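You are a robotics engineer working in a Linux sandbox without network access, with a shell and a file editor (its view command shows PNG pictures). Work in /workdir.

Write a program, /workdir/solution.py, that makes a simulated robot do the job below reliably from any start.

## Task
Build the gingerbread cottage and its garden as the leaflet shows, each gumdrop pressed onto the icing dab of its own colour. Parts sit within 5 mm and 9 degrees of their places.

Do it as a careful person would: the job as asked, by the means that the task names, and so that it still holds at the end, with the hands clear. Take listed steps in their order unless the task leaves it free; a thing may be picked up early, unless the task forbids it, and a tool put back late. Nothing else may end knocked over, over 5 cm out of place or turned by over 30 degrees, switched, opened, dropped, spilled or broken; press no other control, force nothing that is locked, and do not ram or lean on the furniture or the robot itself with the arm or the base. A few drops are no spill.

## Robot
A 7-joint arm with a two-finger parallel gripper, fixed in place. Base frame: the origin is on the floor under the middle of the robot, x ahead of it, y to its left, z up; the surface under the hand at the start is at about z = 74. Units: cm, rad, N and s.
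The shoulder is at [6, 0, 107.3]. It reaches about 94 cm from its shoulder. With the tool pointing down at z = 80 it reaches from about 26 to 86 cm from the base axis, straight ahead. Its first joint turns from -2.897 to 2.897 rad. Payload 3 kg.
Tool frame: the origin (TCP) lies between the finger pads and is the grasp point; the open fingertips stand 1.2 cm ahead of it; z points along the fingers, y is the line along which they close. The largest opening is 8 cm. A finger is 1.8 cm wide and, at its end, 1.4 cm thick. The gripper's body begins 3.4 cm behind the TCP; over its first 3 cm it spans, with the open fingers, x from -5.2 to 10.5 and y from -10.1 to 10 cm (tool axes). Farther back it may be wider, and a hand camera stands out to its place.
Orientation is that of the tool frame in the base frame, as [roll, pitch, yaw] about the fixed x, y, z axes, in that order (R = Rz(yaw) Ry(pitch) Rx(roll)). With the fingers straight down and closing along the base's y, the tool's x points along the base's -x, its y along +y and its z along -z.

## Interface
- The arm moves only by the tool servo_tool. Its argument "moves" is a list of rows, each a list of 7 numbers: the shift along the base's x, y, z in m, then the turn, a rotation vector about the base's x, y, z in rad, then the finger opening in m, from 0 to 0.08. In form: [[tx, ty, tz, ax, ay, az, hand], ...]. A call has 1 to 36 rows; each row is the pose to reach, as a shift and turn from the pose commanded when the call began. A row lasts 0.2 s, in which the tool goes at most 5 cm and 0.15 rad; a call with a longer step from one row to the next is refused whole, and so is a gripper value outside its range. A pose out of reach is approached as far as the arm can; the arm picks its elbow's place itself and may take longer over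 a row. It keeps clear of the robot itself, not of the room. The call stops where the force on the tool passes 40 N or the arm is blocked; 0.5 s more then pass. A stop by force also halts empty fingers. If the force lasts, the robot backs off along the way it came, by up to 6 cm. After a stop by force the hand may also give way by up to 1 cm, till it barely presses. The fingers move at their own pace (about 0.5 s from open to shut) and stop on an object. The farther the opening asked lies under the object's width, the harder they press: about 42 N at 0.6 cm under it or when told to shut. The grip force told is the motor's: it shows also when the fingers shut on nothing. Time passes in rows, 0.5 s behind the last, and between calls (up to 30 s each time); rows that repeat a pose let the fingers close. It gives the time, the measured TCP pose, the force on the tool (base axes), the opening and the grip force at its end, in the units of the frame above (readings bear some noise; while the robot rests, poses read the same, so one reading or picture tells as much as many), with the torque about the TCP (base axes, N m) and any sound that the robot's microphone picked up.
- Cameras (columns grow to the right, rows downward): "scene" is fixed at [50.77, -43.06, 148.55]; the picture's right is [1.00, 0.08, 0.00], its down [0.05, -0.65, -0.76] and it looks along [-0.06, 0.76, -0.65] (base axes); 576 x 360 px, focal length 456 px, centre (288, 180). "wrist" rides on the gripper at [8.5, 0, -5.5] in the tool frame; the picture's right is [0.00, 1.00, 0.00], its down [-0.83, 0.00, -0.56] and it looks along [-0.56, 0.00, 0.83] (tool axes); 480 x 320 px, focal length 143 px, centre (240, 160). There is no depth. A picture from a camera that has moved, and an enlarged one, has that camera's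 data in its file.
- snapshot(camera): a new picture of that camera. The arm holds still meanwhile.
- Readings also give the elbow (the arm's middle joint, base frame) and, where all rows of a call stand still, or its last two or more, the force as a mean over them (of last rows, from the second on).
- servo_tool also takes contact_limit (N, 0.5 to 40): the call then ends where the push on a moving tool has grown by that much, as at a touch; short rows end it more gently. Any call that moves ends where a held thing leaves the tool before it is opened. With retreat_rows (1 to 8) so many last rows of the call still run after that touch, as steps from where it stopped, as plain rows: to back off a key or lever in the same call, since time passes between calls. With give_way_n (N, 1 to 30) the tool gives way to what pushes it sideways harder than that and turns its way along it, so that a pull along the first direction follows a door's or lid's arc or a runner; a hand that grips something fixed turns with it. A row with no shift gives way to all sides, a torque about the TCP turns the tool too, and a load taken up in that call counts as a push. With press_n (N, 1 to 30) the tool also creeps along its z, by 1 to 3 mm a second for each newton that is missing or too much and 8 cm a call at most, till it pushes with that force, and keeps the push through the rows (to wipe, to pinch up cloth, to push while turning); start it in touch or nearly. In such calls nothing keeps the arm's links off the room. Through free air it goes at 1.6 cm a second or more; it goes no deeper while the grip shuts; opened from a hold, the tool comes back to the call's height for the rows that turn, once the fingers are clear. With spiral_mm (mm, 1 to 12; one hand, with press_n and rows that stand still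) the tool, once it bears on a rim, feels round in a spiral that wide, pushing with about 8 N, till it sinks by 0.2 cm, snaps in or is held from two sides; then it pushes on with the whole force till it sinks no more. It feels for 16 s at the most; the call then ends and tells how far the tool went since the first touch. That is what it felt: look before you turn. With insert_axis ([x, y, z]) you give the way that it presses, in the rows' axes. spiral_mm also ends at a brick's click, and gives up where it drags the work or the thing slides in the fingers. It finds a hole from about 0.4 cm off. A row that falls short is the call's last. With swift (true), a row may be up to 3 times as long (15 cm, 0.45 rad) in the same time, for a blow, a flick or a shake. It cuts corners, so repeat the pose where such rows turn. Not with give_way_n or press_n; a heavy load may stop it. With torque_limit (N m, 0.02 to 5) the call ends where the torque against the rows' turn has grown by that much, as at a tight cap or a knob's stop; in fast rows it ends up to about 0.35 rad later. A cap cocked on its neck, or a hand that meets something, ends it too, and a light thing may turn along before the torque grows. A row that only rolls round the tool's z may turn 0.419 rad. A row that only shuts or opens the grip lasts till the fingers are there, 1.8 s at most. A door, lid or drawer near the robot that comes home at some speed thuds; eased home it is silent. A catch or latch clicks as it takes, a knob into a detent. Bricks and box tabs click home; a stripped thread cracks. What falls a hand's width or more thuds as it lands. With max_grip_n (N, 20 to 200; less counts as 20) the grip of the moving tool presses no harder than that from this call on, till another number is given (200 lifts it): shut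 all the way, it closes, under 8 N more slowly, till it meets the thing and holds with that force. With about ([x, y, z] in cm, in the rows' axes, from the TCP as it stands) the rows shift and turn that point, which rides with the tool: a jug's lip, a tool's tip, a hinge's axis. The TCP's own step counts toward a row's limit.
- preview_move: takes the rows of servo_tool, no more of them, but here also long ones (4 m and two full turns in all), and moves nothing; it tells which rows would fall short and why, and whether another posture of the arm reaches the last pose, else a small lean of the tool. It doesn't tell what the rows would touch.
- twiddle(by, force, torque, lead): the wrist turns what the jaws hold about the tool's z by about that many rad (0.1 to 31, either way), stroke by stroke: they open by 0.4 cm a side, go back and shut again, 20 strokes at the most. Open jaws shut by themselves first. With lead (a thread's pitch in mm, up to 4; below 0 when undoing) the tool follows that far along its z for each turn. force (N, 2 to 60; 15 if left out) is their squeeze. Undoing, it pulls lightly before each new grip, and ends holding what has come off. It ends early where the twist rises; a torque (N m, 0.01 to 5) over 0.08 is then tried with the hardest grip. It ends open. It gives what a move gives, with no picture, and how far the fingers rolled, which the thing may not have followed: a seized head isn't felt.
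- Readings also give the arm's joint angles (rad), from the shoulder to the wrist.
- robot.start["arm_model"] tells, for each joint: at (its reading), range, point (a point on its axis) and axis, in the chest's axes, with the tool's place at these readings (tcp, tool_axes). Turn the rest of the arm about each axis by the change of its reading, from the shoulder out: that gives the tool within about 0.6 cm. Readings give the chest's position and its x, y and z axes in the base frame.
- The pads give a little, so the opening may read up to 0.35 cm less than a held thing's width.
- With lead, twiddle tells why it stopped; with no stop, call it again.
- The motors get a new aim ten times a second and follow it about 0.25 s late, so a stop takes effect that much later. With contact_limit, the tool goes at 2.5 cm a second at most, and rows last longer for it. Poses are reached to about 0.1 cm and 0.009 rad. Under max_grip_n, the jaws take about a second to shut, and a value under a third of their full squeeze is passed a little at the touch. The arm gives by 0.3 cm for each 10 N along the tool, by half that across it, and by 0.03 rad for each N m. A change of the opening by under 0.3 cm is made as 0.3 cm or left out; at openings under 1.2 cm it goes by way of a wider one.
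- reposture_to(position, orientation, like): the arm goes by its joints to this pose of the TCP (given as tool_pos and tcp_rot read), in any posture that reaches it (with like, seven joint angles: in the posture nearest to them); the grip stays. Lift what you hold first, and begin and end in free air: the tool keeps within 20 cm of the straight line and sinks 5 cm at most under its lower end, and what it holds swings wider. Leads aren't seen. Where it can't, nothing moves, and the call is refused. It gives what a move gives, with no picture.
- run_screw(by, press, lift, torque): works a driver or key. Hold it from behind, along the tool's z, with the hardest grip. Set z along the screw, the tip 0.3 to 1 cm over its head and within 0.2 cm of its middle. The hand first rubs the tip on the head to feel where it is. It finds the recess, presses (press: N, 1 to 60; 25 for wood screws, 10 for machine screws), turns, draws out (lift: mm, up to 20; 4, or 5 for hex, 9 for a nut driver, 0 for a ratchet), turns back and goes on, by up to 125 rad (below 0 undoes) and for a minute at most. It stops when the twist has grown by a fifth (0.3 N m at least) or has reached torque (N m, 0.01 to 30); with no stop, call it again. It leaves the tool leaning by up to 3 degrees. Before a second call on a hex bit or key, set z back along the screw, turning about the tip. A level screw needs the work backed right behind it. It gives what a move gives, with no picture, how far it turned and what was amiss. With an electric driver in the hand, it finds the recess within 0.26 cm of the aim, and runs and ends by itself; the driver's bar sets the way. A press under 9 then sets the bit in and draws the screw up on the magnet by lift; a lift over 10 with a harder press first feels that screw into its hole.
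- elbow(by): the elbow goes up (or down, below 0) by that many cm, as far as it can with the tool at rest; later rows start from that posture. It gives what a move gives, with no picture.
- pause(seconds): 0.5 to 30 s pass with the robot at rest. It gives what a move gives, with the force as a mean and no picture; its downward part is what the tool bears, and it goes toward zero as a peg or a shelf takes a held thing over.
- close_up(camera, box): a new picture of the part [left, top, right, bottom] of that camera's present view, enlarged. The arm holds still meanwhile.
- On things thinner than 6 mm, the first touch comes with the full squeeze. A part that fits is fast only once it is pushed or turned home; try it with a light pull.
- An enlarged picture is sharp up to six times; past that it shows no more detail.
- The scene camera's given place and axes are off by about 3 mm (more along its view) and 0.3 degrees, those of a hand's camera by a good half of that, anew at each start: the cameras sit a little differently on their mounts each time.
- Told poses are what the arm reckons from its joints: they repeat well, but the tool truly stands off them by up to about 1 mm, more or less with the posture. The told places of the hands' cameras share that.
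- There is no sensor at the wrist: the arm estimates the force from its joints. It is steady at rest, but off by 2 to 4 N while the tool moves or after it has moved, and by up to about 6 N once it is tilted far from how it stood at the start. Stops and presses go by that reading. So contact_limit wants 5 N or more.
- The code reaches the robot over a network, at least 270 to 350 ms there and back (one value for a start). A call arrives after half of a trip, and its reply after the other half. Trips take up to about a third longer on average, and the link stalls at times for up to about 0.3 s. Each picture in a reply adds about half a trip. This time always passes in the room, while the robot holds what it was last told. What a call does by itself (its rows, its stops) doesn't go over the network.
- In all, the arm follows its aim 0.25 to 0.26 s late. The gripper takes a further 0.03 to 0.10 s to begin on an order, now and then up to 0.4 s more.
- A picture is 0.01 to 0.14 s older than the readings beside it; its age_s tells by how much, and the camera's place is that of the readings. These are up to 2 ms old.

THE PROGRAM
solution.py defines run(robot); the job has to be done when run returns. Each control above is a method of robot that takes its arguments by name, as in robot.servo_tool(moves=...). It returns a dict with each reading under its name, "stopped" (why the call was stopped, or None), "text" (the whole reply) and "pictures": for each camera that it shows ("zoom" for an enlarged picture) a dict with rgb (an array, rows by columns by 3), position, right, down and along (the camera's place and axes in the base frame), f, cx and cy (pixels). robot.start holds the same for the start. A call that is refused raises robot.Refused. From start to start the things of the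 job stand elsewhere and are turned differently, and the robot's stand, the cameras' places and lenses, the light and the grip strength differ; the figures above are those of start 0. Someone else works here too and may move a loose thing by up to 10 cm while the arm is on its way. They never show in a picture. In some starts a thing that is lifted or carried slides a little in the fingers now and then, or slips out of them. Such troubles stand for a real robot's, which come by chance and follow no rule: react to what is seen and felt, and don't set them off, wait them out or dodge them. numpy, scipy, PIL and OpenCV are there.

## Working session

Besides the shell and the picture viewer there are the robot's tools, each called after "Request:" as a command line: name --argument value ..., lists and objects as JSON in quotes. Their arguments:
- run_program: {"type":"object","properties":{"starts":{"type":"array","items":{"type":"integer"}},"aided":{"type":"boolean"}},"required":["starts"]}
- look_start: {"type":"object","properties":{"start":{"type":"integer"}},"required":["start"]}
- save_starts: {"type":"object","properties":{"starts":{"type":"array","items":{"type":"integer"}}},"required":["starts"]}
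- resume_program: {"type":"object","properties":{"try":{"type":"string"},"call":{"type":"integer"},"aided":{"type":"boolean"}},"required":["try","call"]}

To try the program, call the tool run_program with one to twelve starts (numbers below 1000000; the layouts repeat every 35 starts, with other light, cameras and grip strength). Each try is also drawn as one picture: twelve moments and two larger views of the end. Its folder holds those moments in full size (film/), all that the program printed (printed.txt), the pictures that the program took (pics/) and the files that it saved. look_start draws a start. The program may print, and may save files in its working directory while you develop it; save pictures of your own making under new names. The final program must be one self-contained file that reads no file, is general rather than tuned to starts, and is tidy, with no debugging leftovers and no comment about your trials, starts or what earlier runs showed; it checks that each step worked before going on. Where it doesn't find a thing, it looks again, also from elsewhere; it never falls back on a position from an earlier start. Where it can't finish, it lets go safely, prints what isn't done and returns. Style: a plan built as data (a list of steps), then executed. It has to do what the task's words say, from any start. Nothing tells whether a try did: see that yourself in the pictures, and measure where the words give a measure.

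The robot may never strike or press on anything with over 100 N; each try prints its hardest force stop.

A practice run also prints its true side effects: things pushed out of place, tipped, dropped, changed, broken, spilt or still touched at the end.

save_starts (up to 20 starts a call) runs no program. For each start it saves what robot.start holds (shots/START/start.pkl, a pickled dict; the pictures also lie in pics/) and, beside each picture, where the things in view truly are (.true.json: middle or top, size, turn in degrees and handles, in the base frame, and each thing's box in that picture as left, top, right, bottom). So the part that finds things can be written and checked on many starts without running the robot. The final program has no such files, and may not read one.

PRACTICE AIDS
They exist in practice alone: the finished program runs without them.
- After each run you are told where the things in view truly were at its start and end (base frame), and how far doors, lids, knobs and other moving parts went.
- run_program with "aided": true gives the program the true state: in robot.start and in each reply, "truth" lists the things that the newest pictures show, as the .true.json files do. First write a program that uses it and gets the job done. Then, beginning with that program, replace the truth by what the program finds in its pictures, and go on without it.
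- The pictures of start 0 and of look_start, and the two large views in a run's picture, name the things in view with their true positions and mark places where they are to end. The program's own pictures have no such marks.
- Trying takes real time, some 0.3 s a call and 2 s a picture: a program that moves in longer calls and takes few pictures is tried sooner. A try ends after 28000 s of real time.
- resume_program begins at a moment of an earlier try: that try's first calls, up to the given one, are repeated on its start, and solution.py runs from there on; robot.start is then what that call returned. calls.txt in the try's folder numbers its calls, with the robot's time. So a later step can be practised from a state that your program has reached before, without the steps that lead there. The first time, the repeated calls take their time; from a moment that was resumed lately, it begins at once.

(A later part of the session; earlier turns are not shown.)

```bash
cd /workdir && cat mk.sh && wc -l src/* && cat src/a_core.py
```

```text
#!/bin/sh
cd /workdir; cat src/*.py dev/main.py $1 > solution.py; python3 -m py_compile solution.py && python3 -m pyflakes solution.py 2>/dev/null; true
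  225 src/a_core.py
  177 src/b_shapes.py
  270 src/c_view.py
  280 src/d_scene.py
  101 src/e_plan.py
  468 src/f_build.py
 1521 total
import contextlib
import itertools
from collections import namedtuple

import cv2
import numpy as np
from scipy import ndimage
from scipy.spatial import cKDTree
from scipy.spatial.transform import Rotation

TABLE = 74.0
UP = np.array([0.0, 0.0, 1.0])


class Trouble(Exception):
    """Something didn't go as it should."""


# ------------------------------------------------------------------ poses (4 x 4, cm)

def pose(at=(0, 0, 0), turn=(0, 0, 0)):
    T = np.eye(4)
    T[:3, :3] = cv2.Rodrigues(np.array(turn, float))[0]
    T[:3, 3] = at
    return T


def shift(x=0.0, y=0.0, z=0.0):
    return pose((x, y, z))


def rot(x=0.0, y=0.0, z=0.0):
    return pose(turn=(x, y, z))


def inv(T):
    U = np.eye(4)
    U[:3, :3] = T[:3, :3].T
    U[:3, 3] = -T[:3, :3].T @ T[:3, 3]
    return U


def apply(T, points):
    return np.asarray(points, float) @ T[:3, :3].T + T[:3, 3]


def rotvec(T):
    return Rotation.from_matrix(T[:3, :3]).as_rotvec()


def yaw_of(T):
    return np.arctan2(T[1, 0], T[0, 0])


def wrap(angle):
    return (angle + np.pi) % (2 * np.pi) - np.pi


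def unit(v):
    return v / np.maximum(np.linalg.norm(v, axis=-1, keepdims=True), 1e-9)


def lean(tool):
    """How far the fingers point away from straight down."""
    return np.arctan2(np.hypot(*tool[:2, 2]), -tool[2, 2])


def hand_down(heading, tilt=0.0):
    """Fingers down, the camera looking along heading; tilt swings the fingers that way."""
    return rot(z=heading) @ rot(y=np.pi - tilt)


# ------------------------------------------------------------------ the arm

class Arm:
    """Kinematics and motion. Keeps the commanded pose, from which the rows count."""

    def __init__(self, robot):
        self.robot = robot
        start, model = robot.start, robot.start["arm_model"]
        chest = shift(*start["chest position"])
        chest[:3, :3] = np.array(start["chest axes"]).T
        self.points = apply(chest, model["point"])
        self.axes = unit(np.array(model["axis"]) @ chest[:3, :3].T)
        self.zero = np.array(model["at"])
        self.limits = np.array(model["range"])
        self.shoulder = self.points[0]
        self.read(start)
        self.home = self.tool.copy()
        self.aim = self.tool.copy()
        self.opening = 8.0
        self.heard = ""
        self.trust = 0.0

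    def read(self, reply):
        self.reply = reply
        self.tool = shift(*reply["tool_pos"])
        self.tool[:3, :3] = Rotation.from_euler("xyz", reply["tcp_rot"]).as_matrix()
        self.joints = np.array(reply["joint angles"])
        self.force = np.array(reply["contact_force"])
        self.gap, self.grip_force = reply["finger_gap"], reply["finger_force"]

    def rebase(self, seen):
        """Brings the commanded pose in line with the finer pose that comes with a picture."""
        position = self.trust * self.aim[:3, 3] + (1 - self.trust) * seen[:3, 3]
        self.aim = seen.copy()
        self.aim[:3, 3] = position
        self.trust = 0.4

    def azimuth(self, point):
        return np.arctan2(point[1] - self.shoulder[1], point[0] - self.shoulder[0])

    def radius(self, point):
        return np.hypot(*(point[:2] - self.shoulder[:2]))

    def polar(self, azimuth, radius, z):
        return np.array([*(self.shoulder[:2] + radius * np.array([np.cos(azimuth), np.sin(azimuth)])), z])

    def forward(self, q):
        """The tool's pose, the joints' points and their axes at the angles q."""
        T, points, axes = np.eye(4), [], []
        for point, axis, angle in zip(self.points, self.axes, q - self.zero):
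            points.append(apply(T, point))
            axes.append(T[:3, :3] @ axis)
            step = pose(turn=axis * angle)
            step[:3, 3] = point - step[:3, :3] @ point
            T = T @ step
        return T @ self.home, np.array(points), np.array(axes)

    def solve(self, T, margin=0.12):
        """Elbow-up joint angles for the pose T, or None if it needs a joint within margin of its stop or a stretched arm."""
        azimuth = self.azimuth(T[:3, 3])
        middle = self.limits[6].mean()
        roll = middle + wrap(azimuth - np.arctan2(-T[0, 1], T[1, 1]) - middle)
        q = np.array([azimuth, 0.5, 0.0, 1.6, 0.0, 1.0, roll])
        low, high = self.limits[:, 0] + margin, self.limits[:, 1] - margin
        low[3] = 0.53 + margin
        for _ in range(40):
            now, points, axes = self.forward(q)
            error = np.r_[T[:3, 3] - now[:3, 3], 30 * rotvec(T @ inv(now))]
            if np.abs(error).max() < 0.05:
                q[6] = middle + wrap(q[6] - middle)
                return q if low[6] < q[6] < high[6] else None
            J = np.c_[np.cross(axes, now[:3, 3] - points), 30 * axes].T
            step = J.T @ np.linalg.solve(J @ J.T + 2 * np.eye(6), error)
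            q += step * min(1, 0.5 / np.abs(step).max())
            q[:6] = np.clip(q[:6], low[:6], high[:6])
        return None

    def line(self, start, end, step=4.0, swing=0.13):
        """Poses along the straight way from start to end."""
        way, turn = end[:3, 3] - start[:3, 3], rotvec(end @ inv(start))
        count = int(max(1, np.ceil(np.linalg.norm(way) / step), np.ceil(np.linalg.norm(turn) / swing)))
        poses = []
        for share in np.arange(1, count + 1) / count:
            T = pose(turn=turn * share) @ start
            T[:3, 3] = start[:3, 3] + way * share
            poses.append(T)
        return poses

    def arc(self, start, end, joints, inward):
        """Poses round the shoulder from start to end, rolling the way that leads to the joint angles."""
        (a, lean_a, heading_a), (b, lean_b, heading_b) = (self.stance(T) for T in (start, end))
        b[0] = a[0] + wrap(b[0] - a[0])
        likely = b[0] - a[0] - (0 if joints is None else joints[6] - self.joints[6])
        spin = likely + wrap(heading_b - heading_a - likely)
        length = np.linalg.norm((b - a) * [max(a[1], b[1]), 1, 1]) + 3 * inward
        turning = abs(spin) + np.linalg.norm(lean_b - lean_a) + abs(b[0] - a[0] - spin) * max(lean(start), lean(end))
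        count = int(np.ceil(max(length / 3.6, turning / 0.125)))
        poses = []
        for share in [*(np.arange(count) + 0.5) / max(count, 1), 1]:
            azimuth, radius, z = a + (b - a) * share
            tip = rot(z=azimuth)[:3, :3] @ (lean_a + (lean_b - lean_a) * share)
            at = self.polar(azimuth, radius - inward * np.sin(np.pi * share), z)
            poses.append(pose(at, tip) @ hand_down(heading_a + spin * share))
        return poses

    def stance(self, T):
        """A pose as its azimuth, radius and height, the turn that tips it (in axes that turn with the azimuth), its heading."""
        tip = unit(np.cross(-UP, T[:3, 2])) * lean(T)
        azimuth = self.azimuth(T[:3, 3])
        return (np.array([azimuth, self.radius(T[:3, 3]), T[2, 3]]), rot(z=-azimuth)[:3, :3] @ tip,
                yaw_of(pose(turn=-tip) @ T) + np.pi)

    def follow(self, poses, **options):
        """Sends the poses as rows. Returns why the arm stopped, or None."""
        poses = list(poses)
        while poses:
            rows = []
            while poses and len(rows) < 36:
                turn = rotvec(poses[0] @ inv(self.aim))
                if rows and np.linalg.norm(turn) > 2.9:
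                    break
                last = poses.pop(0)
                rows.append([*(last[:3, 3] - self.aim[:3, 3]) / 100, *turn, self.opening / 100])
            self.read(self.robot.servo_tool(moves=[[float(v) for v in row] for row in rows], **options))
            self.heard += "".join(line for line in self.reply["text"].splitlines() if "heard" in line)
            astray = np.linalg.norm(self.tool[:3, 3] - last[:3, 3]) > 1.0 + 0.08 * np.linalg.norm(self.force)
            if self.reply["stopped"] or astray:
                self.aim, self.trust = self.tool.copy(), 0.0
                return self.reply["stopped"] or "fell short"
            if np.abs(last - self.aim).max() > 2:
                self.trust = 0.0
            self.aim = last
        return None

    def move(self, *ends, step=4.0, swing=0.13, **options):
        poses = [self.aim]
        for end in ends:
            poses += self.line(poses[-1], end, step, swing)
        return self.follow(poses[1:], **options)

    def twisted(self):
        """Whether the elbow has wandered off sideways or the wrist has flipped over."""
        return abs(self.joints[2]) > 0.6 or abs(self.joints[4]) > 1.3

    def reposture(self, T, joints):
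        angles = Rotation.from_matrix(T[:3, :3]).as_euler("xyz")
        self.read(self.robot.reposture_to(position=T[:3, 3].tolist(), orientation=angles.tolist(), like=joints.tolist()))
        self.aim, self.trust = self.tool.copy(), 0.0

    def jaws(self, opening):
        self.opening = opening
        self.follow([self.aim])
        return self.gap
```

```bash
cd /workdir && cat src/e_plan.py
```

```text
# ------------------------------------------------------------------ the plan

Grip = namedtuple("Grip", "holds opening squeeze width turns")
# depth: how far the part sinks in; play: how far the hand may end short; corner: the one that enters a slot first
Way = namedtuple("Way", "entry descent depth play corner press", defaults=(0.0, 0.7, None, False))
# onto: the biscuits that the part locks into, if they are still free to lean
Step = namedtuple("Step", "part goal way onto", defaults=(None,))

LEANS = np.arange(-5, 6) * 0.15


def holds(xs, zs, headings=(np.pi,), tilts=LEANS, rolls=(0,), cost=0.0, off_centre=0.015, shallow=0.3):
    """Poses of the tool in a part's axes, with the pads' middle at x, z; the first of each is the best liked."""
    return [(cost + off_centre * x ** 2 + shallow * (z - zs[0]) + 2 * abs(roll),
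             shift(x, 0, z) @ hand_down(heading, tilt) @ rot(x=roll) @ shift(z=-0.3))
            for x, z, heading, tilt, roll in itertools.product(xs, zs, headings, tilts, rolls)]


def by_faces(xs, zs, opening=1.5, ends=()):
    options = [hold for places, tilts in ((xs, LEANS), (ends, LEANS / 4))
               for hold in holds(places, zs, (np.pi, 0), tilts, off_centre=0.25, shallow=1.3)]
    return Grip(options, opening, (1.0, 0.43), 0.6, 2)


# opening and squeeze: what the jaws are asked for in turn (a short last stroke spares a biscuit);
# width: of the part between them; turns: the ways round in which it is the same
GRIPS = {
    "wall": by_faces([0], [6.35]),
    "window gable": by_faces([0], [8.7, 9.2]),
    "doorway gable": by_faces([0], [8.7, 9.2]),
    "door": by_faces([0, 0.6, -0.6], [4.7, 5.0, 5.25], 1.3),
    "forked tree": by_faces([0], [7.2, 7.6]),
    "pointed tree": by_faces([0], [8.2]),
    "fence": by_faces([0, 0.75, -0.75, 1.5, -1.5, 2.2, -2.2], [3.0, 3.3, 3.6, 3.9], ends=[2.8, -2.8]),
    "roof": Grip(holds([0], [1.85], tilts=LEANS + 0.05) + holds([0], [1.85], tilts=LEANS - 0.05)
                 + holds([0], [2.0], (np.pi / 2,), cost=0.3), 2.5, (1.44,), 1.66, 2),
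    "wafer": Grip(holds([0, 2.5, -2.5, 4.5, -4.5], [1.12, 1.35], rolls=(0, 0.13, -0.13, 0.24, -0.24)), 2.4, (1.2,), 1.4, 2),
    **{colour + " gumdrop": Grip(holds([0], [1.42, 1.65]), 3.2, (1.75,), 2.0, 24) for colour in DABS},
}


def into_slot(shape, goal):
    """One corner of the foot enters first and is pushed against the slot's end, which guides the other corner in.

    The part drops the last bit, as bending snaps it.
    """
    reach = np.abs(shape.cloud[shape.cloud[:, 2] < 0.1, 0]).max()
    slant = np.clip(0.3 / reach, 0.08, 0.22)

    def corner(inward, height, tilt):
        return goal @ shift(reach - inward, 0, height) @ rot(y=tilt) @ shift(-reach)

    descent = [corner(0.3, 0.6, slant), corner(-0.2, 0.6, slant), corner(-0.25, 0.55, 0.65 * slant),
               corner(-0.3, 0.45, 0.3 * slant), goal @ shift(0.3, 0, 0.33) @ rot(y=-0.12 / shape.high[2])]
    return Way(corner(0.3, 1.35, slant), descent, 1.0, 0.125, np.array([reach, 0, 0]))


def over_notches(top, depth):
    """Down from above the other biscuits' top; at depth the notches begin to close round the biscuits."""
    def way(_, goal):
        return Way(shift(z=top + 0.8) @ goal, [shift(z=depth + 0.3) @ goal, shift(z=0.2) @ goal], depth, 1.0)

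    return way


def onto_rests(_, goal):
    return Way(shift(z=1.7) @ goal, [shift(z=0.22) @ goal])


def onto_icing(_, goal):
    return Way(shift(z=1.2) @ goal, [shift(z=0.05) @ goal], press=True)


def slot(index):
    x, y, half_x, half_y = SLOTS[index]
    return shift(x, y, -1.0) @ rot(z=np.pi / 2 * (half_y > half_x))


def roof(side):
    """A panel on the gables' slopes, against the stops at the eaves."""
    return HOUSE @ rot(z=side) @ shift(6.56, 0, 4.48) @ rot(y=np.radians(40)) @ shift(-4.15)


HOUSE = shift(-4.5, 3.5)
PLAN = [
    Step("wall", slot(0), into_slot),
    Step("wall", slot(1), into_slot),
    Step("window gable", HOUSE @ shift(y=4.8), over_notches(5.9, 2.9), "wall"),
    Step("doorway gable", HOUSE @ shift(y=-4.8), over_notches(5.9, 2.9)),
    Step("door", slot(2), into_slot),
    Step("roof", roof(0), onto_rests),
    Step("roof", roof(np.pi), onto_rests),
    Step("wafer", HOUSE @ shift(z=9.9) @ rot(z=np.pi / 2), onto_rests),
    Step("forked tree", slot(3), into_slot),
    Step("pointed tree", slot(3) @ shift(z=1.0) @ rot(z=np.pi / 2), over_notches(7.0, 3.4), "forked tree"),
    Step("fence", slot(4), into_slot),
    Step("fence", slot(5), into_slot),
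    *(Step(colour + " gumdrop", shift(*DABS[colour], 0.3), onto_icing) for colour in ("red", "yellow", "green", "purple")),
]
```

```bash
cd /workdir && sed -n 1,420p src/f_build.py
```

```text
# ------------------------------------------------------------------ building

NUDGES = (0, 0, 0.05, -0.05, 0.1, -0.1)
GIVE = 0.03  # cm for each N on the tool


def distance(shape, A, B):
    """How far the shape's farthest-moved point lies apart between two poses."""
    return np.linalg.norm(apply(A, shape.cloud) - apply(B, shape.cloud), axis=1).max()


def stance(thing):
    """The thing's pose once the fingers have closed on it, which stands a leaning biscuit up."""
    T = thing.T
    return T @ rot(x=-np.arctan2(T[2, 1], T[2, 2])) if thing.on_edge else T


def ways_round(thing):
    turns = GRIPS[thing.name].turns
    return [rot(z=2 * np.pi * k / turns) for k in range(turns)]


def awkwardness(tools, boxes, cloud):
    """What speaks against coming down to these poses of the hand: its lean and all that is near it."""
    tools = [shift(z=7) @ tools[0], shift(z=3) @ tools[0], *tools]
    room = np.min([clearance(T, boxes, cloud) for T in tools], 0)
    fingers, body = room[:8].min(), room[8:].min()
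    return lean(tools[-1]) ** 2 + 3 * max(0, 0.5 - fingers) ** 2 + 2 * max(0, 1 - body) ** 2 + 3 * (body < 0.22) + 20 * (body < 0.1)


class Builder(Scene):
    """Carries out the steps of the plan."""

    def __init__(self, robot):
        super().__init__(robot)
        self.dragged = np.eye(4)
        self.gripped = None
        self.misses = 0

    def note(self, *a):
        pass

    def around(self, thing, T):
        """The points of all other things near the pose T."""
        cloud = self.obstacles(thing)
        return cloud[np.linalg.norm((cloud - T[:3, 3])[:, :2], axis=1) < 24]

    def strain(self, *tools):
        """Nothing if the arm reaches these poses, and some way above them, with ease; infinite if it doesn't at all."""
        for cost, margin, rise in ((0, 0.12, 9), (2, 0.04, 3)):
            if all(self.arm.solve(T, margin) is not None for tool in tools for T in (tool, shift(z=rise) @ tool)):
                return cost
        return np.inf

    def choose(self, thing, step, failed):
        """The hold, and the ways round of the part and of its place, that suit both taking and placing it best, if any do."""
        grip = GRIPS[thing.name]
        boxes, body = hand_boxes(grip.opening), np.c_[thing.shape.low, thing.shape.high].reshape(1, 6)
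        starts = [stance(thing) @ turn for turn in ways_round(thing)]
        goals = [self.board.T @ step.goal @ turn for turn in ways_round(thing)]
        ways = [step.way(thing.shape, goal) for goal in goals]
        at_start, at_goal = self.around(thing, starts[0]), self.around(thing, goals[0])
        built = [other for other in self.others(thing) if other.carrier is self.board]
        crowding = [20 * max(0, 0.4 - min([clearance(way.entry, body, other.cloud)[0] for other in built], default=1))
                    for way in ways]
        prisms = [prism for other in built for prism in other.shape.placed(other.T)]

        def taking(k, G):
            tool = starts[k] @ G
            return awkwardness([tool], boxes, at_start) + sum(abs(tool[:3, 1] @ T[:3, 1]) > 0.9 for T in failed), [tool]

        def placing(k, G):
            entry, corner = ways[k].entry, ways[k].corner
            tools = [T @ G for T in (entry, *ways[k].descent[:2], ways[k].descent[-1])]
            cost = awkwardness(tools, boxes, at_goal) + crowding[k]
            if corner is not None:
                eye, corner = (entry @ G @ MOUNT)[:3, 3], apply(entry, [corner * 1.05])
                cost += 0.6 * any(prism.hides(eye, corner)[0] for prism in prisms + thing.shape.placed(entry))
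                cost += 0.3 * (1 - unit(eye - corner[0])[2])
            return cost, tools

        def cheapest(rate, G, limit):
            found = (np.inf, 0)
            for (cost, tools), k in sorted(((rate(k, G), k) for k in range(grip.turns)), key=lambda option: option[0][0]):
                if cost < min(limit, found[0]):
                    found = min(found, (cost + self.strain(*tools), k))
            return found

        best = (12.0, None, 0, 0)
        for cost, G in sorted(grip.holds, key=lambda hold: hold[0] + lean(hold[1]) ** 2):
            if cost + lean(G) ** 2 < best[0]:
                take, start = cheapest(taking, G, best[0] - cost)
                place, goal = cheapest(placing, G, best[0] - cost - take) if take < np.inf else (np.inf, 0)
                if cost + take + place < best[0]:
                    best = (cost + take + place, G, start, goal)
        cost, G, start, goal = best
        if G is None:
            return None
        self.note("choose", thing.name, cost, G[:3, 3], G[2, 0], G[0, 0])
        return G, ways_round(thing)[start], step.goal @ ways_round(thing)[goal]

    def better_places(self, rack):
        """Free places close to the rack's own, those first where its biscuits are easiest to get at."""
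        arm, parts = self.arm, [thing for thing in self.others() if thing.carrier is rack]
        view, rest = self.camera.shoot(box_round(rack.T[:3, 3], 17)), self.obstacles(rack, *parts)
        tall, low = cKDTree(rest[rest[:, 2] > TABLE + 6, :2]), cKDTree(rest[rest[:, 2] < TABLE + 3, :2])
        ground = rack.T[:3, 3] + np.mgrid[-19:19:0.5, -19:19:0.5, 0:1].reshape(3, -1).T
        ground = ground[view.shows(ground, self.blockers(rack) + rack.shape.placed(rack.T))]
        ground = ground[likeness(view.sample(view.project(ground)[None])[0], "table") < 0.1]

        def covered(T):
            return (np.abs(apply(inv(T), ground)[:, :2]) < rack.shape.high[:2] + 0.5).all(1)

        def free(T):
            return (covered(T) & ~covered(rack.T)).sum() < 6 and low.query(apply(T, rack.shape.cloud)[:, :2])[0].min() > 0.9

        def bother(T):
            places = apply(T, [part.local[:3, 3] for part in parts])
            return sum(max(0, arm.radius(place) - 76) ** 2 + max(0, 13 - tall.query(place[:2])[0]) ** 2 for place in places)

        places = [shift(far * np.cos(way), far * np.sin(way)) @ rack.T @ inv(self.dragged) @ rot(z=turn)
                  for far in (2.5, 4.2) for way in np.arange(16) * np.pi / 8 for turn in (0, 0.2, -0.2, 0.4, -0.4)]
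        return sorted((T for T in places if all(map(free, arm.line(rack.T, T, 2.0, 0.3)))), key=bother)

    def within_reach(self, thing, step, T):
        """Whether the part could be taken and placed if its rack stood at T."""
        rack, now = thing.carrier, thing.carrier.T
        rack.T = T
        choice = self.choose(thing, step, [])
        rack.T = now
        return choice is not None

    def make_room(self, thing, step):
        """Drags the part's rack by one of its ends, never far from where it first stood, till the hand gets at the part."""
        arm, rack = self.arm, thing.carrier
        boxes, cloud = hand_boxes(8.0), self.obstacles(rack)
        rest = self.obstacles(rack, *(other for other in self.things if other.carrier is rack))
        grips = [shift(0, y, 2.2) @ hand_down(heading, tilt)
                 for y in (7.2, 4.5, -4.5, -7.2) for heading in (np.pi / 2, -np.pi / 2) for tilt in LEANS]
        grips = sorted(((awkwardness([rack.T @ G], boxes, cloud), G) for G in grips), key=lambda grip: grip[0])
        for T in self.better_places(rack)[:30]:
            G = next((G for cost, G in grips
                      if cost + awkwardness([T @ G], boxes, rest) < 3 and not self.strain(rack.T @ G, T @ G)), None)
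            if G is not None and self.within_reach(thing, step, T):
                arm.jaws(8.0)
                self.travel(shift(z=4) @ rack.T @ G)
                self.refit(rack, [self.camera.shoot(rack.cloud)], 0.5)
                self.note("drag", (inv(rack.T) @ T)[:3, 3], rotvec(inv(rack.T) @ T), G[:3, 3], lean(G))
                if not arm.move(shift(z=2) @ rack.T @ G, rack.T @ G, step=0.6, contact_limit=8):
                    arm.jaws(7.2)
                    arm.move(T @ G, step=0.4, contact_limit=12)
                    self.dragged = self.dragged @ inv(rack.T) @ arm.aim @ inv(G)
                    rack.T = arm.aim @ inv(G)
                    arm.jaws(8.0)
                arm.move(shift(z=4) @ arm.aim, step=1.2)
                return

    def size_up(self, thing, G, overview=None):
        """Brings the open fingers above the part and measures it from there."""
        if thing.on_edge:
            self.arm.jaws(0.0)
        self.arm.jaws(GRIPS[thing.name].opening)
        self.travel(shift(z=3.5) @ stance(thing) @ G)
        view = self.camera.shoot(thing.cloud)
        if not (self.refit(thing, [view], 0.7, IN_RACK, 0.6) if thing.on_edge
                else self.refit(thing, [view], 0.6) and self.refit(thing, [overview, view], 0.4)):
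            raise Trouble(f"the {thing.name} has been moved")

    def close_on(self, thing, G):
        """Lowers the fingers round the part and grips it."""
        arm, grip, tool = self.arm, GRIPS[thing.name], stance(thing) @ G
        mouth = shift(*(thing.T @ G - tool)[:3, 3]) @ tool
        arm.move(shift(z=3) @ mouth, shift(z=2) @ mouth, step=1.5)
        if arm.move(mouth, tool, step=0.6, contact_limit=8):
            raise Trouble(f"the fingers met something beside the {thing.name}")
        self.held, self.hold, self.gripped = thing, inv(G), inv(G)
        for opening in grip.squeeze:
            arm.jaws(opening)
        self.note("gripped", arm.gap, arm.reply["finger_force"])
        if "crash" in arm.heard or not self.has_hold() or abs(arm.gap - grip.width) > 0.05 + 0.05 * grip.width:
            self.let_go()
            raise Trouble(f"the fingers missed the {thing.name}")
        if thing.on_edge:
            off = inv(stance(thing)) @ self.camera.shoot(thing.cloud).tool @ inv(G)
            self.note("off", off[:3, 3], rotvec(off))
            self.hold = self.gripped = inv(pose(off[:3, 3] * [1, 0, 1], rotvec(off) * [0, 1, 0]) @ G)

    def take(self, thing, step, failed):
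        """Finds the part, grips and lifts it. Returns its place on the board, the way round that suits the grip."""
        overview = self.locate(thing.carrier or thing)
        if thing.carrier and failed:
            overview = self.examine(thing)
        choice = self.choose(thing, step, failed)
        if choice is None:
            if thing.carrier and thing.carrier.name == "small rack":
                self.make_room(thing, step)
            raise Trouble(f"the {thing.name} can't be reached")
        G, turn, goal = choice
        thing.T = thing.T @ turn
        self.size_up(thing, G, overview)
        failed.append(stance(thing) @ G)
        self.close_on(thing, G)
        self.arm.move(shift(z=0.5) @ self.arm.aim, shift(z=3.5) @ self.arm.aim, step=1.0)
        self.check_grip()
        return goal

    def straighten(self, thing):
        """Grips and frees a biscuit on the board if a miss has left it leaning."""
        place, choice = thing.local, self.choose(thing, thing.step, [])
        if choice is not None:
            G, turn, _ = choice
            thing.local = place @ turn
            try:
                self.size_up(thing, G)
                self.note("straighten", thing.T[2, 1])
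                if abs(thing.T[2, 1]) > 0.025:
                    thing.local = place @ turn @ rot(x=thing.T[2, 1])
                    self.close_on(thing, G)
                    self.let_go()
            finally:
                thing.local = place

    def has_hold(self):
        return self.arm.grip_force > 0.6

    def check_grip(self):
        if not self.has_hold():
            raise Trouble(f"the {self.held.name} has slipped out of the fingers")

    def let_go(self):
        self.arm.jaws(GRIPS[self.held.name].opening)
        self.held = None
        self.arm.move(shift(z=0.6) @ self.arm.aim, shift(z=4) @ self.arm.aim, step=1.2)

    def sites(self, goal, way):
        """The edges that the held biscuit has to meet: those of its slot, or of each biscuit that it locks into."""
        place, built = cKDTree(apply(goal, self.held.shape.cloud)), [other for other in self.others() if other.carrier is self.board]
        for thing in built if way.corner is None else [self.board]:
            T, colours = inv(self.board.T) @ thing.T, thing.shape.colours
            rows = thing.shape.marks @ T[:3, :3].T
            rows[:, 0] += T[:3, 3]
            near = (place.query(rows[:, 0])[0] < 1.9) & (colours != "foil")
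            if near.any():
                yield Shape(self.board.shape.prisms[:1], [(colour, rows[near & (colours == colour)]) for colour in set(colours[near])])

    def sight(self, goal, way, afresh=False):
        """Measures the board and the part in the fingers together. Returns whether the board is where it was thought to be.

        A biscuit has to meet narrow openings, so for it the edges round those have the last word.
        """
        self.check_grip()
        thing, board, seen = self.held, self.board, True
        cloud, centre = apply(self.arm.aim @ self.hold, thing.shape.cloud), (board.T @ goal)[:3, 3]
        views = [self.camera.shoot(np.r_[cloud, box_round(centre, 9 if afresh or not thing.on_edge else 3)])]
        if way.corner is not None and not afresh:
            views.append(self.camera.shoot(box_round(apply(board.T @ goal, way.corner + UP), 2)))
        if afresh or not thing.on_edge:
            seen = self.refit(board, views, 0.7 if afresh else 0.25, [0.3, 0.3, 0.03, 0.001, 0.001, 0.008])
        if seen and thing.on_edge:
            at = shift(*goal[:3, 3])
            fits = [adjust(views, site, lambda x, _: board.T @ at @ pose(x[:3], x[3] * UP) @ inv(at),
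                           [0.1, 0.1, 0.02, 0.002], 0.35, self.blockers(board), blur=0.1) for site in self.sites(goal, way)]
            self.note("site", *(value for pair in fits for value in pair))
            numbers = np.mean([numbers for numbers, share in fits if share > 0.5] or np.zeros((1, 4)), 0)
            board.T = board.T @ at @ pose(numbers[:3], numbers[3] * UP) @ inv(at)
        blockers, slid = self.blockers(thing), 0.0
        if way.corner is None:
            slid = slide(views[0], thing.shape, self.gripped, blockers)
            slack = [0.08, 0.02, 0.08, 0.004, 0.006 if thing.on_edge else 0.03, 0.004, 0.01]
        else:
            slack = [0.02, 0.02, 0.02, 0.004, 0.006, 0.004, 0.05 + 0.3 * np.sin(lean(self.arm.aim))]

        def hold(x):
            return pose(x[:3], x[3:6]) @ shift(z=slid) @ self.gripped @ shift(x[6])

        numbers, share = adjust(views, thing.shape, lambda x, view: view.tool @ hold(x), slack, 0.35, blockers)
        self.hold = hold(numbers)
        self.note("slid" if slid else "sight", seen, slid, share, numbers[:3], numbers[3:])
        return seen

    def reach_for(self, T):
        """The tool's pose that brings the held part to the pose T on the board."""
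        return self.board.T @ T @ inv(self.hold)

    def hover(self, goal, way):
        """Carries the part to above its place, higher than all that is built, and makes sure of the board."""
        tallest = max(other.cloud[:, 2].max() for other in self.others() if self.board in (other, other.carrier))
        rise = max(3, tallest + 1.5 - apply(self.board.T @ way.entry, self.held.shape.cloud)[:, 2].min())
        for _ in range(2):
            self.travel(self.reach_for(shift(z=rise) @ way.entry))
            if self.sight(goal, way, afresh=True):
                return
            self.locate(self.board)

    def peek(self, goal, way):
        """If the cottage hides the slot from the camera, draws the hand back for a look at it."""
        middle, entry = apply(self.board.T @ goal, [1.1 * UP]), self.reach_for(shift(z=way.depth + 0.5) @ goal)
        away = unit((entry - entry @ MOUNT)[:3, 3] * (1 - UP))
        prisms = [prism for other in self.others() if other.carrier is self.board for prism in other.shape.placed(other.T)]
        for back in (0, 7, 9):
            tool = shift(*back * away + 1.5 * UP) @ entry
            if not any(prism.hides((tool @ MOUNT)[:3, 3], middle)[0] for prism in prisms):
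                if back and not self.strain(tool):
                    self.travel(tool)
                    self.sight(goal, way)
                return

    def line_up(self, goal, way):
        """Brings the held part to the start of its way in."""
        for _ in range(3):
            tool = self.reach_for(way.entry)
            self.arm.move(shift(z=0.6) @ tool, step=1.5)
            self.arm.move(tool, step=0.3)
            self.sight(goal, way)
            T = inv(self.board.T) @ self.arm.aim @ self.hold
            self.note("entry", (inv(way.entry) @ T)[:3, 3], distance(self.held.shape, T, way.entry))
            if distance(self.held.shape, T, way.entry) < 0.2:
                return

    def sink(self, depth):
        """Takes note that the part hangs lower in the fingers by depth."""
        tool = self.arm.aim
        self.hold = self.gripped = inv(tool) @ shift(z=-depth) @ tool @ self.gripped

    def gauge(self, goal, way):
        """Stands the held biscuit on the icing beside its slot, which either shows or undoes a slide in the fingers."""
        arm, cloud = self.arm, self.around(self.held, self.board.T @ goal)
        self.hold = self.gripped
        tool = max((self.reach_for(goal @ shift(0, side, way.depth)) for side in (1.1, -1.1)),
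                   key=lambda T: clearance(T, hand_boxes(arm.gap), cloud).min())
        arm.move(shift(z=2.2) @ tool, step=1.5)
        arm.move(shift(z=1.1) @ tool, step=0.4)
        stop = arm.move(tool, tool, step=0.2, contact_limit=8)
        self.note("gauge", stop and "STOP", arm.tool[2, 3] - tool[2, 3], arm.force)
        self.sink(max(0, arm.tool[2, 3] - tool[2, 3] - 0.04))
        arm.move(shift(z=0.5) @ arm.aim, step=0.25)
        self.sight(goal, way)

    def seat(self, goal, way):
        """Lowers the held part into its place; a hand that ends too high has met something on the way."""
        arm = self.arm
        free, start, tools = arm.force[2], arm.aim, [self.reach_for(T) for T in (way.entry, *way.descent) for _ in range(2)]
        pace = dict(step=0.4) if way.corner is None else dict(step=0.14, swing=0.02)
        for poses in (tools, tools[-2:]):
            stop = arm.move(*poses, contact_limit=9, **pace)
            self.check_grip()
            short = arm.tool[2, 3] - tools[-1][2, 3] + GIVE * max(0, arm.force[2] - free)
            self.note("stage", stop and "STOP", short, arm.force[2] - free, (inv(tools[-1]) @ arm.tool)[:3, 3])
            if not (stop and way.play < short < 0.35):
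                break
        if short > way.play:
            self.misses += 1
            self.sink(min(0, arm.tool[2, 3] - self.reach_for(shift(z=way.depth) @ goal)[2, 3]))
            arm.move(shift(z=max(0, start[2, 3] - arm.aim[2, 3])) @ arm.aim, step=0.6)
            raise Trouble(f"the {self.held.name} doesn't go into its place")

    def inspect(self, thing, goal):
        """Makes sure that the part that has been let go sits in its place."""
        thing.carrier, thing.local = self.board, goal
        self.examine(thing)
        error = inv(goal) @ thing.local
        off, turned = np.linalg.norm(apply(error, thing.shape.middle) - thing.shape.middle), np.linalg.norm(rotvec(error))
        self.note("inspect", off, turned)
        if off > 0.38 or turned > 0.12:
            raise Trouble(f"the {thing.name} doesn't sit in its place")

    def press(self, thing):
        """Pushes on the gumdrop's top with the shut fingers, a little harder each time, until it snaps fast."""
        arm, top = self.arm, shift(*apply(thing.T, thing.shape.high[2] * UP))
        boxes, cloud, heading = hand_boxes(0.0), self.around(thing, top), arm.stance(arm.aim)[2]
        options = [(0.02 * abs(turn), top @ hand_down(heading + turn, tilt) @ shift(-0.58 * np.sign(tilt), 0, -1.2))
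                   for turn in np.arange(-12, 12) * np.pi / 12 for tilt in LEANS]
        options.sort(key=lambda option: option[0] + awkwardness([shift(z=-0.2) @ option[1]], boxes, cloud))
        tool = next((T for _, T in options if not self.strain(T)), None)
        if tool is None:
            raise Trouble(f"the {thing.name} can't be reached")
        arm.jaws(0.0)
        self.travel(shift(z=1.5) @ tool)
        arm.move(shift(z=0.3) @ tool, step=0.6)
        for depth in np.arange(0.3, 2.0, 0.15):
            stop = arm.move(shift(z=-depth) @ tool, shift(z=-depth) @ tool, step=0.15)
            self.note("press", lean(tool), depth, arm.force, arm.tool[2, 3] - tool[2, 3])
            if stop or "snap" in arm.heard or arm.force[2] > 28 or arm.tool[2, 3] < tool[2, 3] - 0.7:
                break
        arm.move(shift(z=0.5) @ tool, shift(z=4) @ tool, step=1.2)
        if "snap" not in arm.heard:
            raise Trouble(f"the {thing.name} doesn't snap on")

    def put_back(self):
        """Brings the held part down to where it came from; its rack may have been moved meanwhile."""
        arm, thing = self.arm, self.held
        if thing.carrier:
            self.locate(thing.carrier)
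        self.travel(shift(z=3) @ stance(thing) @ inv(self.hold))
        view = self.camera.shoot(thing.carrier.cloud if thing.carrier else thing.cloud)
        if thing.carrier:
            self.refit(thing.carrier, [view], 0.4, [0.1, 0.1, 0.02, 0.001, 0.001, 0.003])
        tool = stance(thing) @ inv(self.hold)
        arm.move(shift(z=1.6) @ tool, step=0.5)
        arm.move(shift(z=0.15) @ tool, step=0.3, contact_limit=8)

    def recover(self):
        """Frees the hand after trouble."""
        arm, thing = self.arm, self.held
        arm.move(shift(z=2) @ arm.aim, step=1.0)
        if thing and self.has_hold():
            self.put_back()
        if thing:
            if not thing.carrier:
                thing.T = shift(*(arm.aim[:3, 3] - thing.T[:3, 3])[:2]) @ thing.T
            self.let_go()

    def withdraw(self):
        """Lifts the hand well clear of everything."""
        arm = self.arm
        try:
            if self.held:
                self.recover()
```

```bash
cd /workdir && sed -n 420,470p src/f_build.py && cat dev/main.py && cat dev/x_weak.py && cat dev/st6.py && cat dev/x_frag.py
```

```text
                self.recover()
            self.travel(shift(*arm.polar(arm.azimuth(arm.aim[:3, 3]), 50, TABLE + 34)) @ hand_down(arm.stance(arm.aim)[2]))
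        except (Trouble, arm.robot.Refused) as trouble:
            print(f"The hand couldn't withdraw: {trouble}.")

    def do(self, step):
        """Carries out one step, starting it afresh after trouble."""
        thing = next(thing for thing in self.things if thing.name == step.part and thing.step is None)
        failed, self.misses, self.arm.heard = [], 0, ""
        for attempts_left in range(5, -1, -1):
            try:
                for other in self.things:
                    if self.misses and other.name == step.onto:
                        self.straighten(other)
                goal = self.take(thing, step, failed)
                way = step.way(thing.shape, goal @ shift(y=NUDGES[self.misses]))
                self.hover(goal, way)
                if way.corner is not None:
                    self.peek(goal, way)
                    self.gauge(goal, way)
                self.line_up(goal, way)
                self.seat(goal, way)
                self.let_go()
                self.inspect(thing, goal)
                if way.press and "snap" not in self.arm.heard:
                    self.press(thing)
                if "crash" in self.arm.heard:
                    raise Trouble("something broke")
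                thing.step, thing.local = step, goal
                return
            except Trouble as trouble:
                self.note("trouble", trouble)
                self.recover()
                if "crash" in self.arm.heard:
                    raise Trouble("something broke") from trouble
                if not attempts_left:
                    raise


def run(robot):
    builder, to_do = Builder(robot), list(PLAN)
    try:
        builder.survey()
        while to_do:
            builder.do(to_do[0])
            to_do.pop(0)
    except (Trouble, robot.Refused) as trouble:
        print(f"Stopped because {trouble}. Not done: {', '.join(step.part for step in to_do)}.")
    builder.withdraw()

# ---- dev hook
import pickle, traceback, copy, time as _time
_LOG=open('log.txt','w')
def _f(x):
    if isinstance(x,(np.ndarray,np.floating,float)): return str(np.round(x,3).tolist()).replace(', ',' ')
    return str(x)
class Spy:
    def __init__(s,r): s._r=r; s.start=r.start; s.Refused=r.Refused; s.n=0; s.now=r.start.get('truth',[]); s.rec=[('start',{},s.slim(r.start))]
    def slim(s,rep):
        rep=dict(rep); rep['pictures']={k:{a:b for a,b in p.items() if a!='rgb'} for k,p in rep.get('pictures',{}).items()}; return rep
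    def __getattr__(s,k):
        f=getattr(s._r,k)
        def g(**kw):
            rep=f(**kw); s.n+=1; s.rec.append((k,kw,s.slim(rep)))
            if rep.get('truth'): s.now=rep['truth']
            for l in rep['text'].split('\n'):
                if 'heard' in l: log('SOUND',l[-100:])
            if rep.get('stopped'): log('STOP',str(rep['stopped'])[:100],rep['contact_force'])
            return rep
        return g
SPY=None
def log(*a): _LOG.write(f'{SPY.n if SPY else 0} '+' '.join(_f(x) for x in a)+'\n'); _LOG.flush()
Builder.note=lambda self,*a: log(*a)
Scene.note=lambda self,*a: log(*a)
_do=Builder.do
def _do2(self,step):
    log('=== STEP',step.part,'clock',self.arm.reply['clock'])
    SPY.states[SPY.n]=(PLAN_INDEX(step),[(t.name,None if t.carrier is None else self.things.index(t.carrier),t.local) for t in self.things],self.camera.white,self.camera.amend,self.arm.aim,self.arm.opening)
    return _do(self,step)
PLAN_INDEX=lambda step:[k for k,s in enumerate(PLAN) if s is step][0]
Builder.do=_do2
_run=run
def run(robot):
    global SPY
    SPY=Spy(robot); SPY.states={}
    try: _run(SPY)
    except Exception: log('EXC',traceback.format_exc()[-900:])
    finally:
        log('END clock',SPY.rec[-1][2].get('clock')); pickle.dump((SPY.rec,SPY.states),open('rec.pkl','wb')); pickle.dump(SPY.shots,open('shots.pkl','wb'))
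_init=Builder.__init__
def _init2(self,robot):
    _init(self,robot); SPY.b=self; SPY.shots={}
Builder.__init__=_init2
_shoot=Camera.shoot
def _shoot2(self,points):
    v=_shoot(self,points); b=SPY.b
    SPY.shots[SPY.n]=([(t.name,None if t.carrier is None else b.things.index(t.carrier),t.local) for t in b.things],None if b.held is None else b.things.index(b.held),b.hold,self.white,self.amend,b.arm.aim,b.arm.gap)
    return v
Camera.shoot=_shoot2

def _run(robot):
    b=Builder(robot); arm=b.arm; b.survey(); rng=np.random.default_rng(int(robot.start['tool_pos'][0]*100)+SEED)
    out=open('stat.txt','w'); seen=[]; queue=list(LIST if isinstance(LIST,list) else LIST[min(LIST,key=lambda k:abs(k-b.board.T[1,3]))])
    BASE={'wall':dict(z=6.35,t=.6),'window gable':dict(z=8.7),'doorway gable':dict(z=8.7),'pointed tree':dict(z=8.2),'forked tree':dict(z=7.2),'door':dict(z=4.7),'fence':dict(z=3.6)}
    def parse(thing,a):
        o=dict(x=0,t=0,o=1.5,m=1.0,a=.43,h=np.pi,w=0,r=0,y=0,k=0,b=0,d=.1,u=0,g=0,p=0,n=REPS); o.update(BASE[thing.name]); o.update({w[0]:float(w[1:]) for w in a.split(',')})
        return o,holds([o['x']],[o['z']+o['u']],(o['h'],),[o['t']])[0][1]
    def bench(thing):
        try:
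            ov=None if thing.carrier in seen else b.locate(thing.carrier); seen.append(thing.carrier); cloud=b.around(thing,thing.T)
            def one(T): return b.strain(T)+awkwardness([T],hand_boxes(1.5),cloud)
            G=parse(thing,queue[0])[1]
            thing.T=thing.T@min(ways_round(thing),key=lambda turn: one(stance(thing)@turn@G))
            b.size_up(thing,G,ov)
        except Exception as e: out.write(f'skip {thing.name} {e}\n'); return
        tool=stance(thing)@G; arm.heard=''
        arm.move(shift(z=3)@tool,shift(z=2)@tool,step=1.5)
        if arm.move(tool,step=.6,contact_limit=8): arm.move(shift(z=4)@tool); return
        P=stance(thing); X=False; first=True
        while queue and not X:
          a=queue.pop(0); o,G=parse(thing,a)
          for n in range(int(o['n'])):
            at=shift(*apply(G,[0,0,.3])); s=rng.choice([-1,1])
            nat=P@shift(*rng.normal(0,[.05,.03,.02]))@at@rot(*rng.normal(0,.002,3))@inv(at)@G
            T=nat@shift(y=o['y']*s)@shift(z=.3)@rot(x=o['r']*s,z=o['w']*s)@shift(z=-.3)
            if o['k'] and not first:
                arm.opening=1.5; arm.follow([arm.aim,arm.aim,*arm.line(arm.aim,shift(z=4)@T,2.0)]); arm.jaws(0); arm.jaws(1.5)
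                arm.follow([*arm.line(arm.aim,shift(z=2)@T,2.0),*arm.line(shift(z=2)@T,T,.6)])
            first=False
            arm.opening=o['o']; arm.follow([arm.aim,arm.aim,*arm.line(arm.aim,T,.8),T])
            if 'crash' in arm.heard: out.write(f'before {a}\n'); X=True; break
            if o['p']: arm.jaws(o['p'])
            if o['m']: arm.jaws(o['m'])
            if 'crash' in arm.heard: out.write(f'mid {a} {arm.gap}\n'); X=True; break
            g0=f'{arm.gap}/{arm.grip_force}'; t0=arm.reply['clock']; CLOSE(arm,o)
            X='crash' in arm.heard
            out.write(f"{thing.name.split()[0]} {n} {a} {g0} {arm.gap} {arm.grip_force} {arm.reply['clock']-t0:.1f} {int(X)}\n"); out.flush()
            if X: break
            if o['y'] or o['r'] or o['w']: arm.move(nat)
        arm.jaws(1.5); arm.move(shift(z=4)@arm.aim,step=1.2)
    for seq in AIR:
        line=''
        for o in seq:
            t0=arm.reply['clock']; arm.jaws(o); line+=f"{o}:{arm.gap}/{arm.reply['clock']-t0:.1f} "
        print(line)
    for name in PARTS:
        for thing in [t for t in b.things if t.name==name]:
            if queue: bench(thing)
def CLOSE(arm,o):
    if o['b']==9: arm.opening=o['a']; return arm.follow([shift(z=-o['d'])@arm.aim])
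    if o['g']: arm.opening=o['a']; return arm.follow([arm.aim],max_grip_n=o['g'])
    return arm.jaws(o['a'])
SEED=0; AIR=[]; REPS=4; PARTS=('wall','window gable','doorway gable')
import sys,glob
for r in sys.argv[1:]:
  for d in sorted(glob.glob(f'/workdir/runs/{r}*')):
    print(d[-12:])
    L=[l.split() for l in open(d+'/stat.txt')]; cur=[]
    def flush():
        if cur: print('  ',cur[0][0][:5],cur[0][2],' '.join(f"{w[3]}>{w[4][1:]}/{w[5]}"+(f"X(t{w[6]})" if w[7]=='1' else '') for w in cur[-4:]),f'n{len(cur)}')
    for w in L:
        if len(w)!=8 or w[0]=='skip': flush(); cur=[]; print('  ',' '.join(w)[:60]); continue
        if w[1]=='0': flush(); cur=[]
        cur.append(w)
    flush()
import sys
open('/workdir/solution.py','w').write('''
def run(robot):
    t=[robot.start['clock']]; out=open('stat.txt','w'); sign=[1]
    def go(s):
        kw={}; n=1; dz=0
        if 'g' in s: s,g=s.split('g'); kw['max_grip_n']=float(g)
        if 'n' in s: s,g=s.split('n'); n=int(g)
        if 'z' in s: s,g=s.split('z'); sign[0]*=-1; dz=float(g)*sign[0]
        v=[float(x) for x in s.split(',')]*n
        r=robot.servo_tool(moves=[[0,0,dz/100*(k+1)/len(v),0,0,0,o/100] for k,o in enumerate(v)],**kw)
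        dt=r['clock']-t[0]; t[0]=r['clock']
        return r['finger_gap'],r['finger_force'],dt,'crash' in r['text']
    out.write(str(go('.43'))+'\\n')
    for proc in %r.split():
        out.write(proc.ljust(16))
        for k in range(%d):
            for s in proc.split('>'): g,f,dt,x=go(s)
            out.write(f" {f:.0f}/{dt:.1f}"+('' if .55<g<.63 else f'({g})'))
        out.write('\\n'); out.flush()
'''%(sys.argv[1],int(sys.argv[2])))
```

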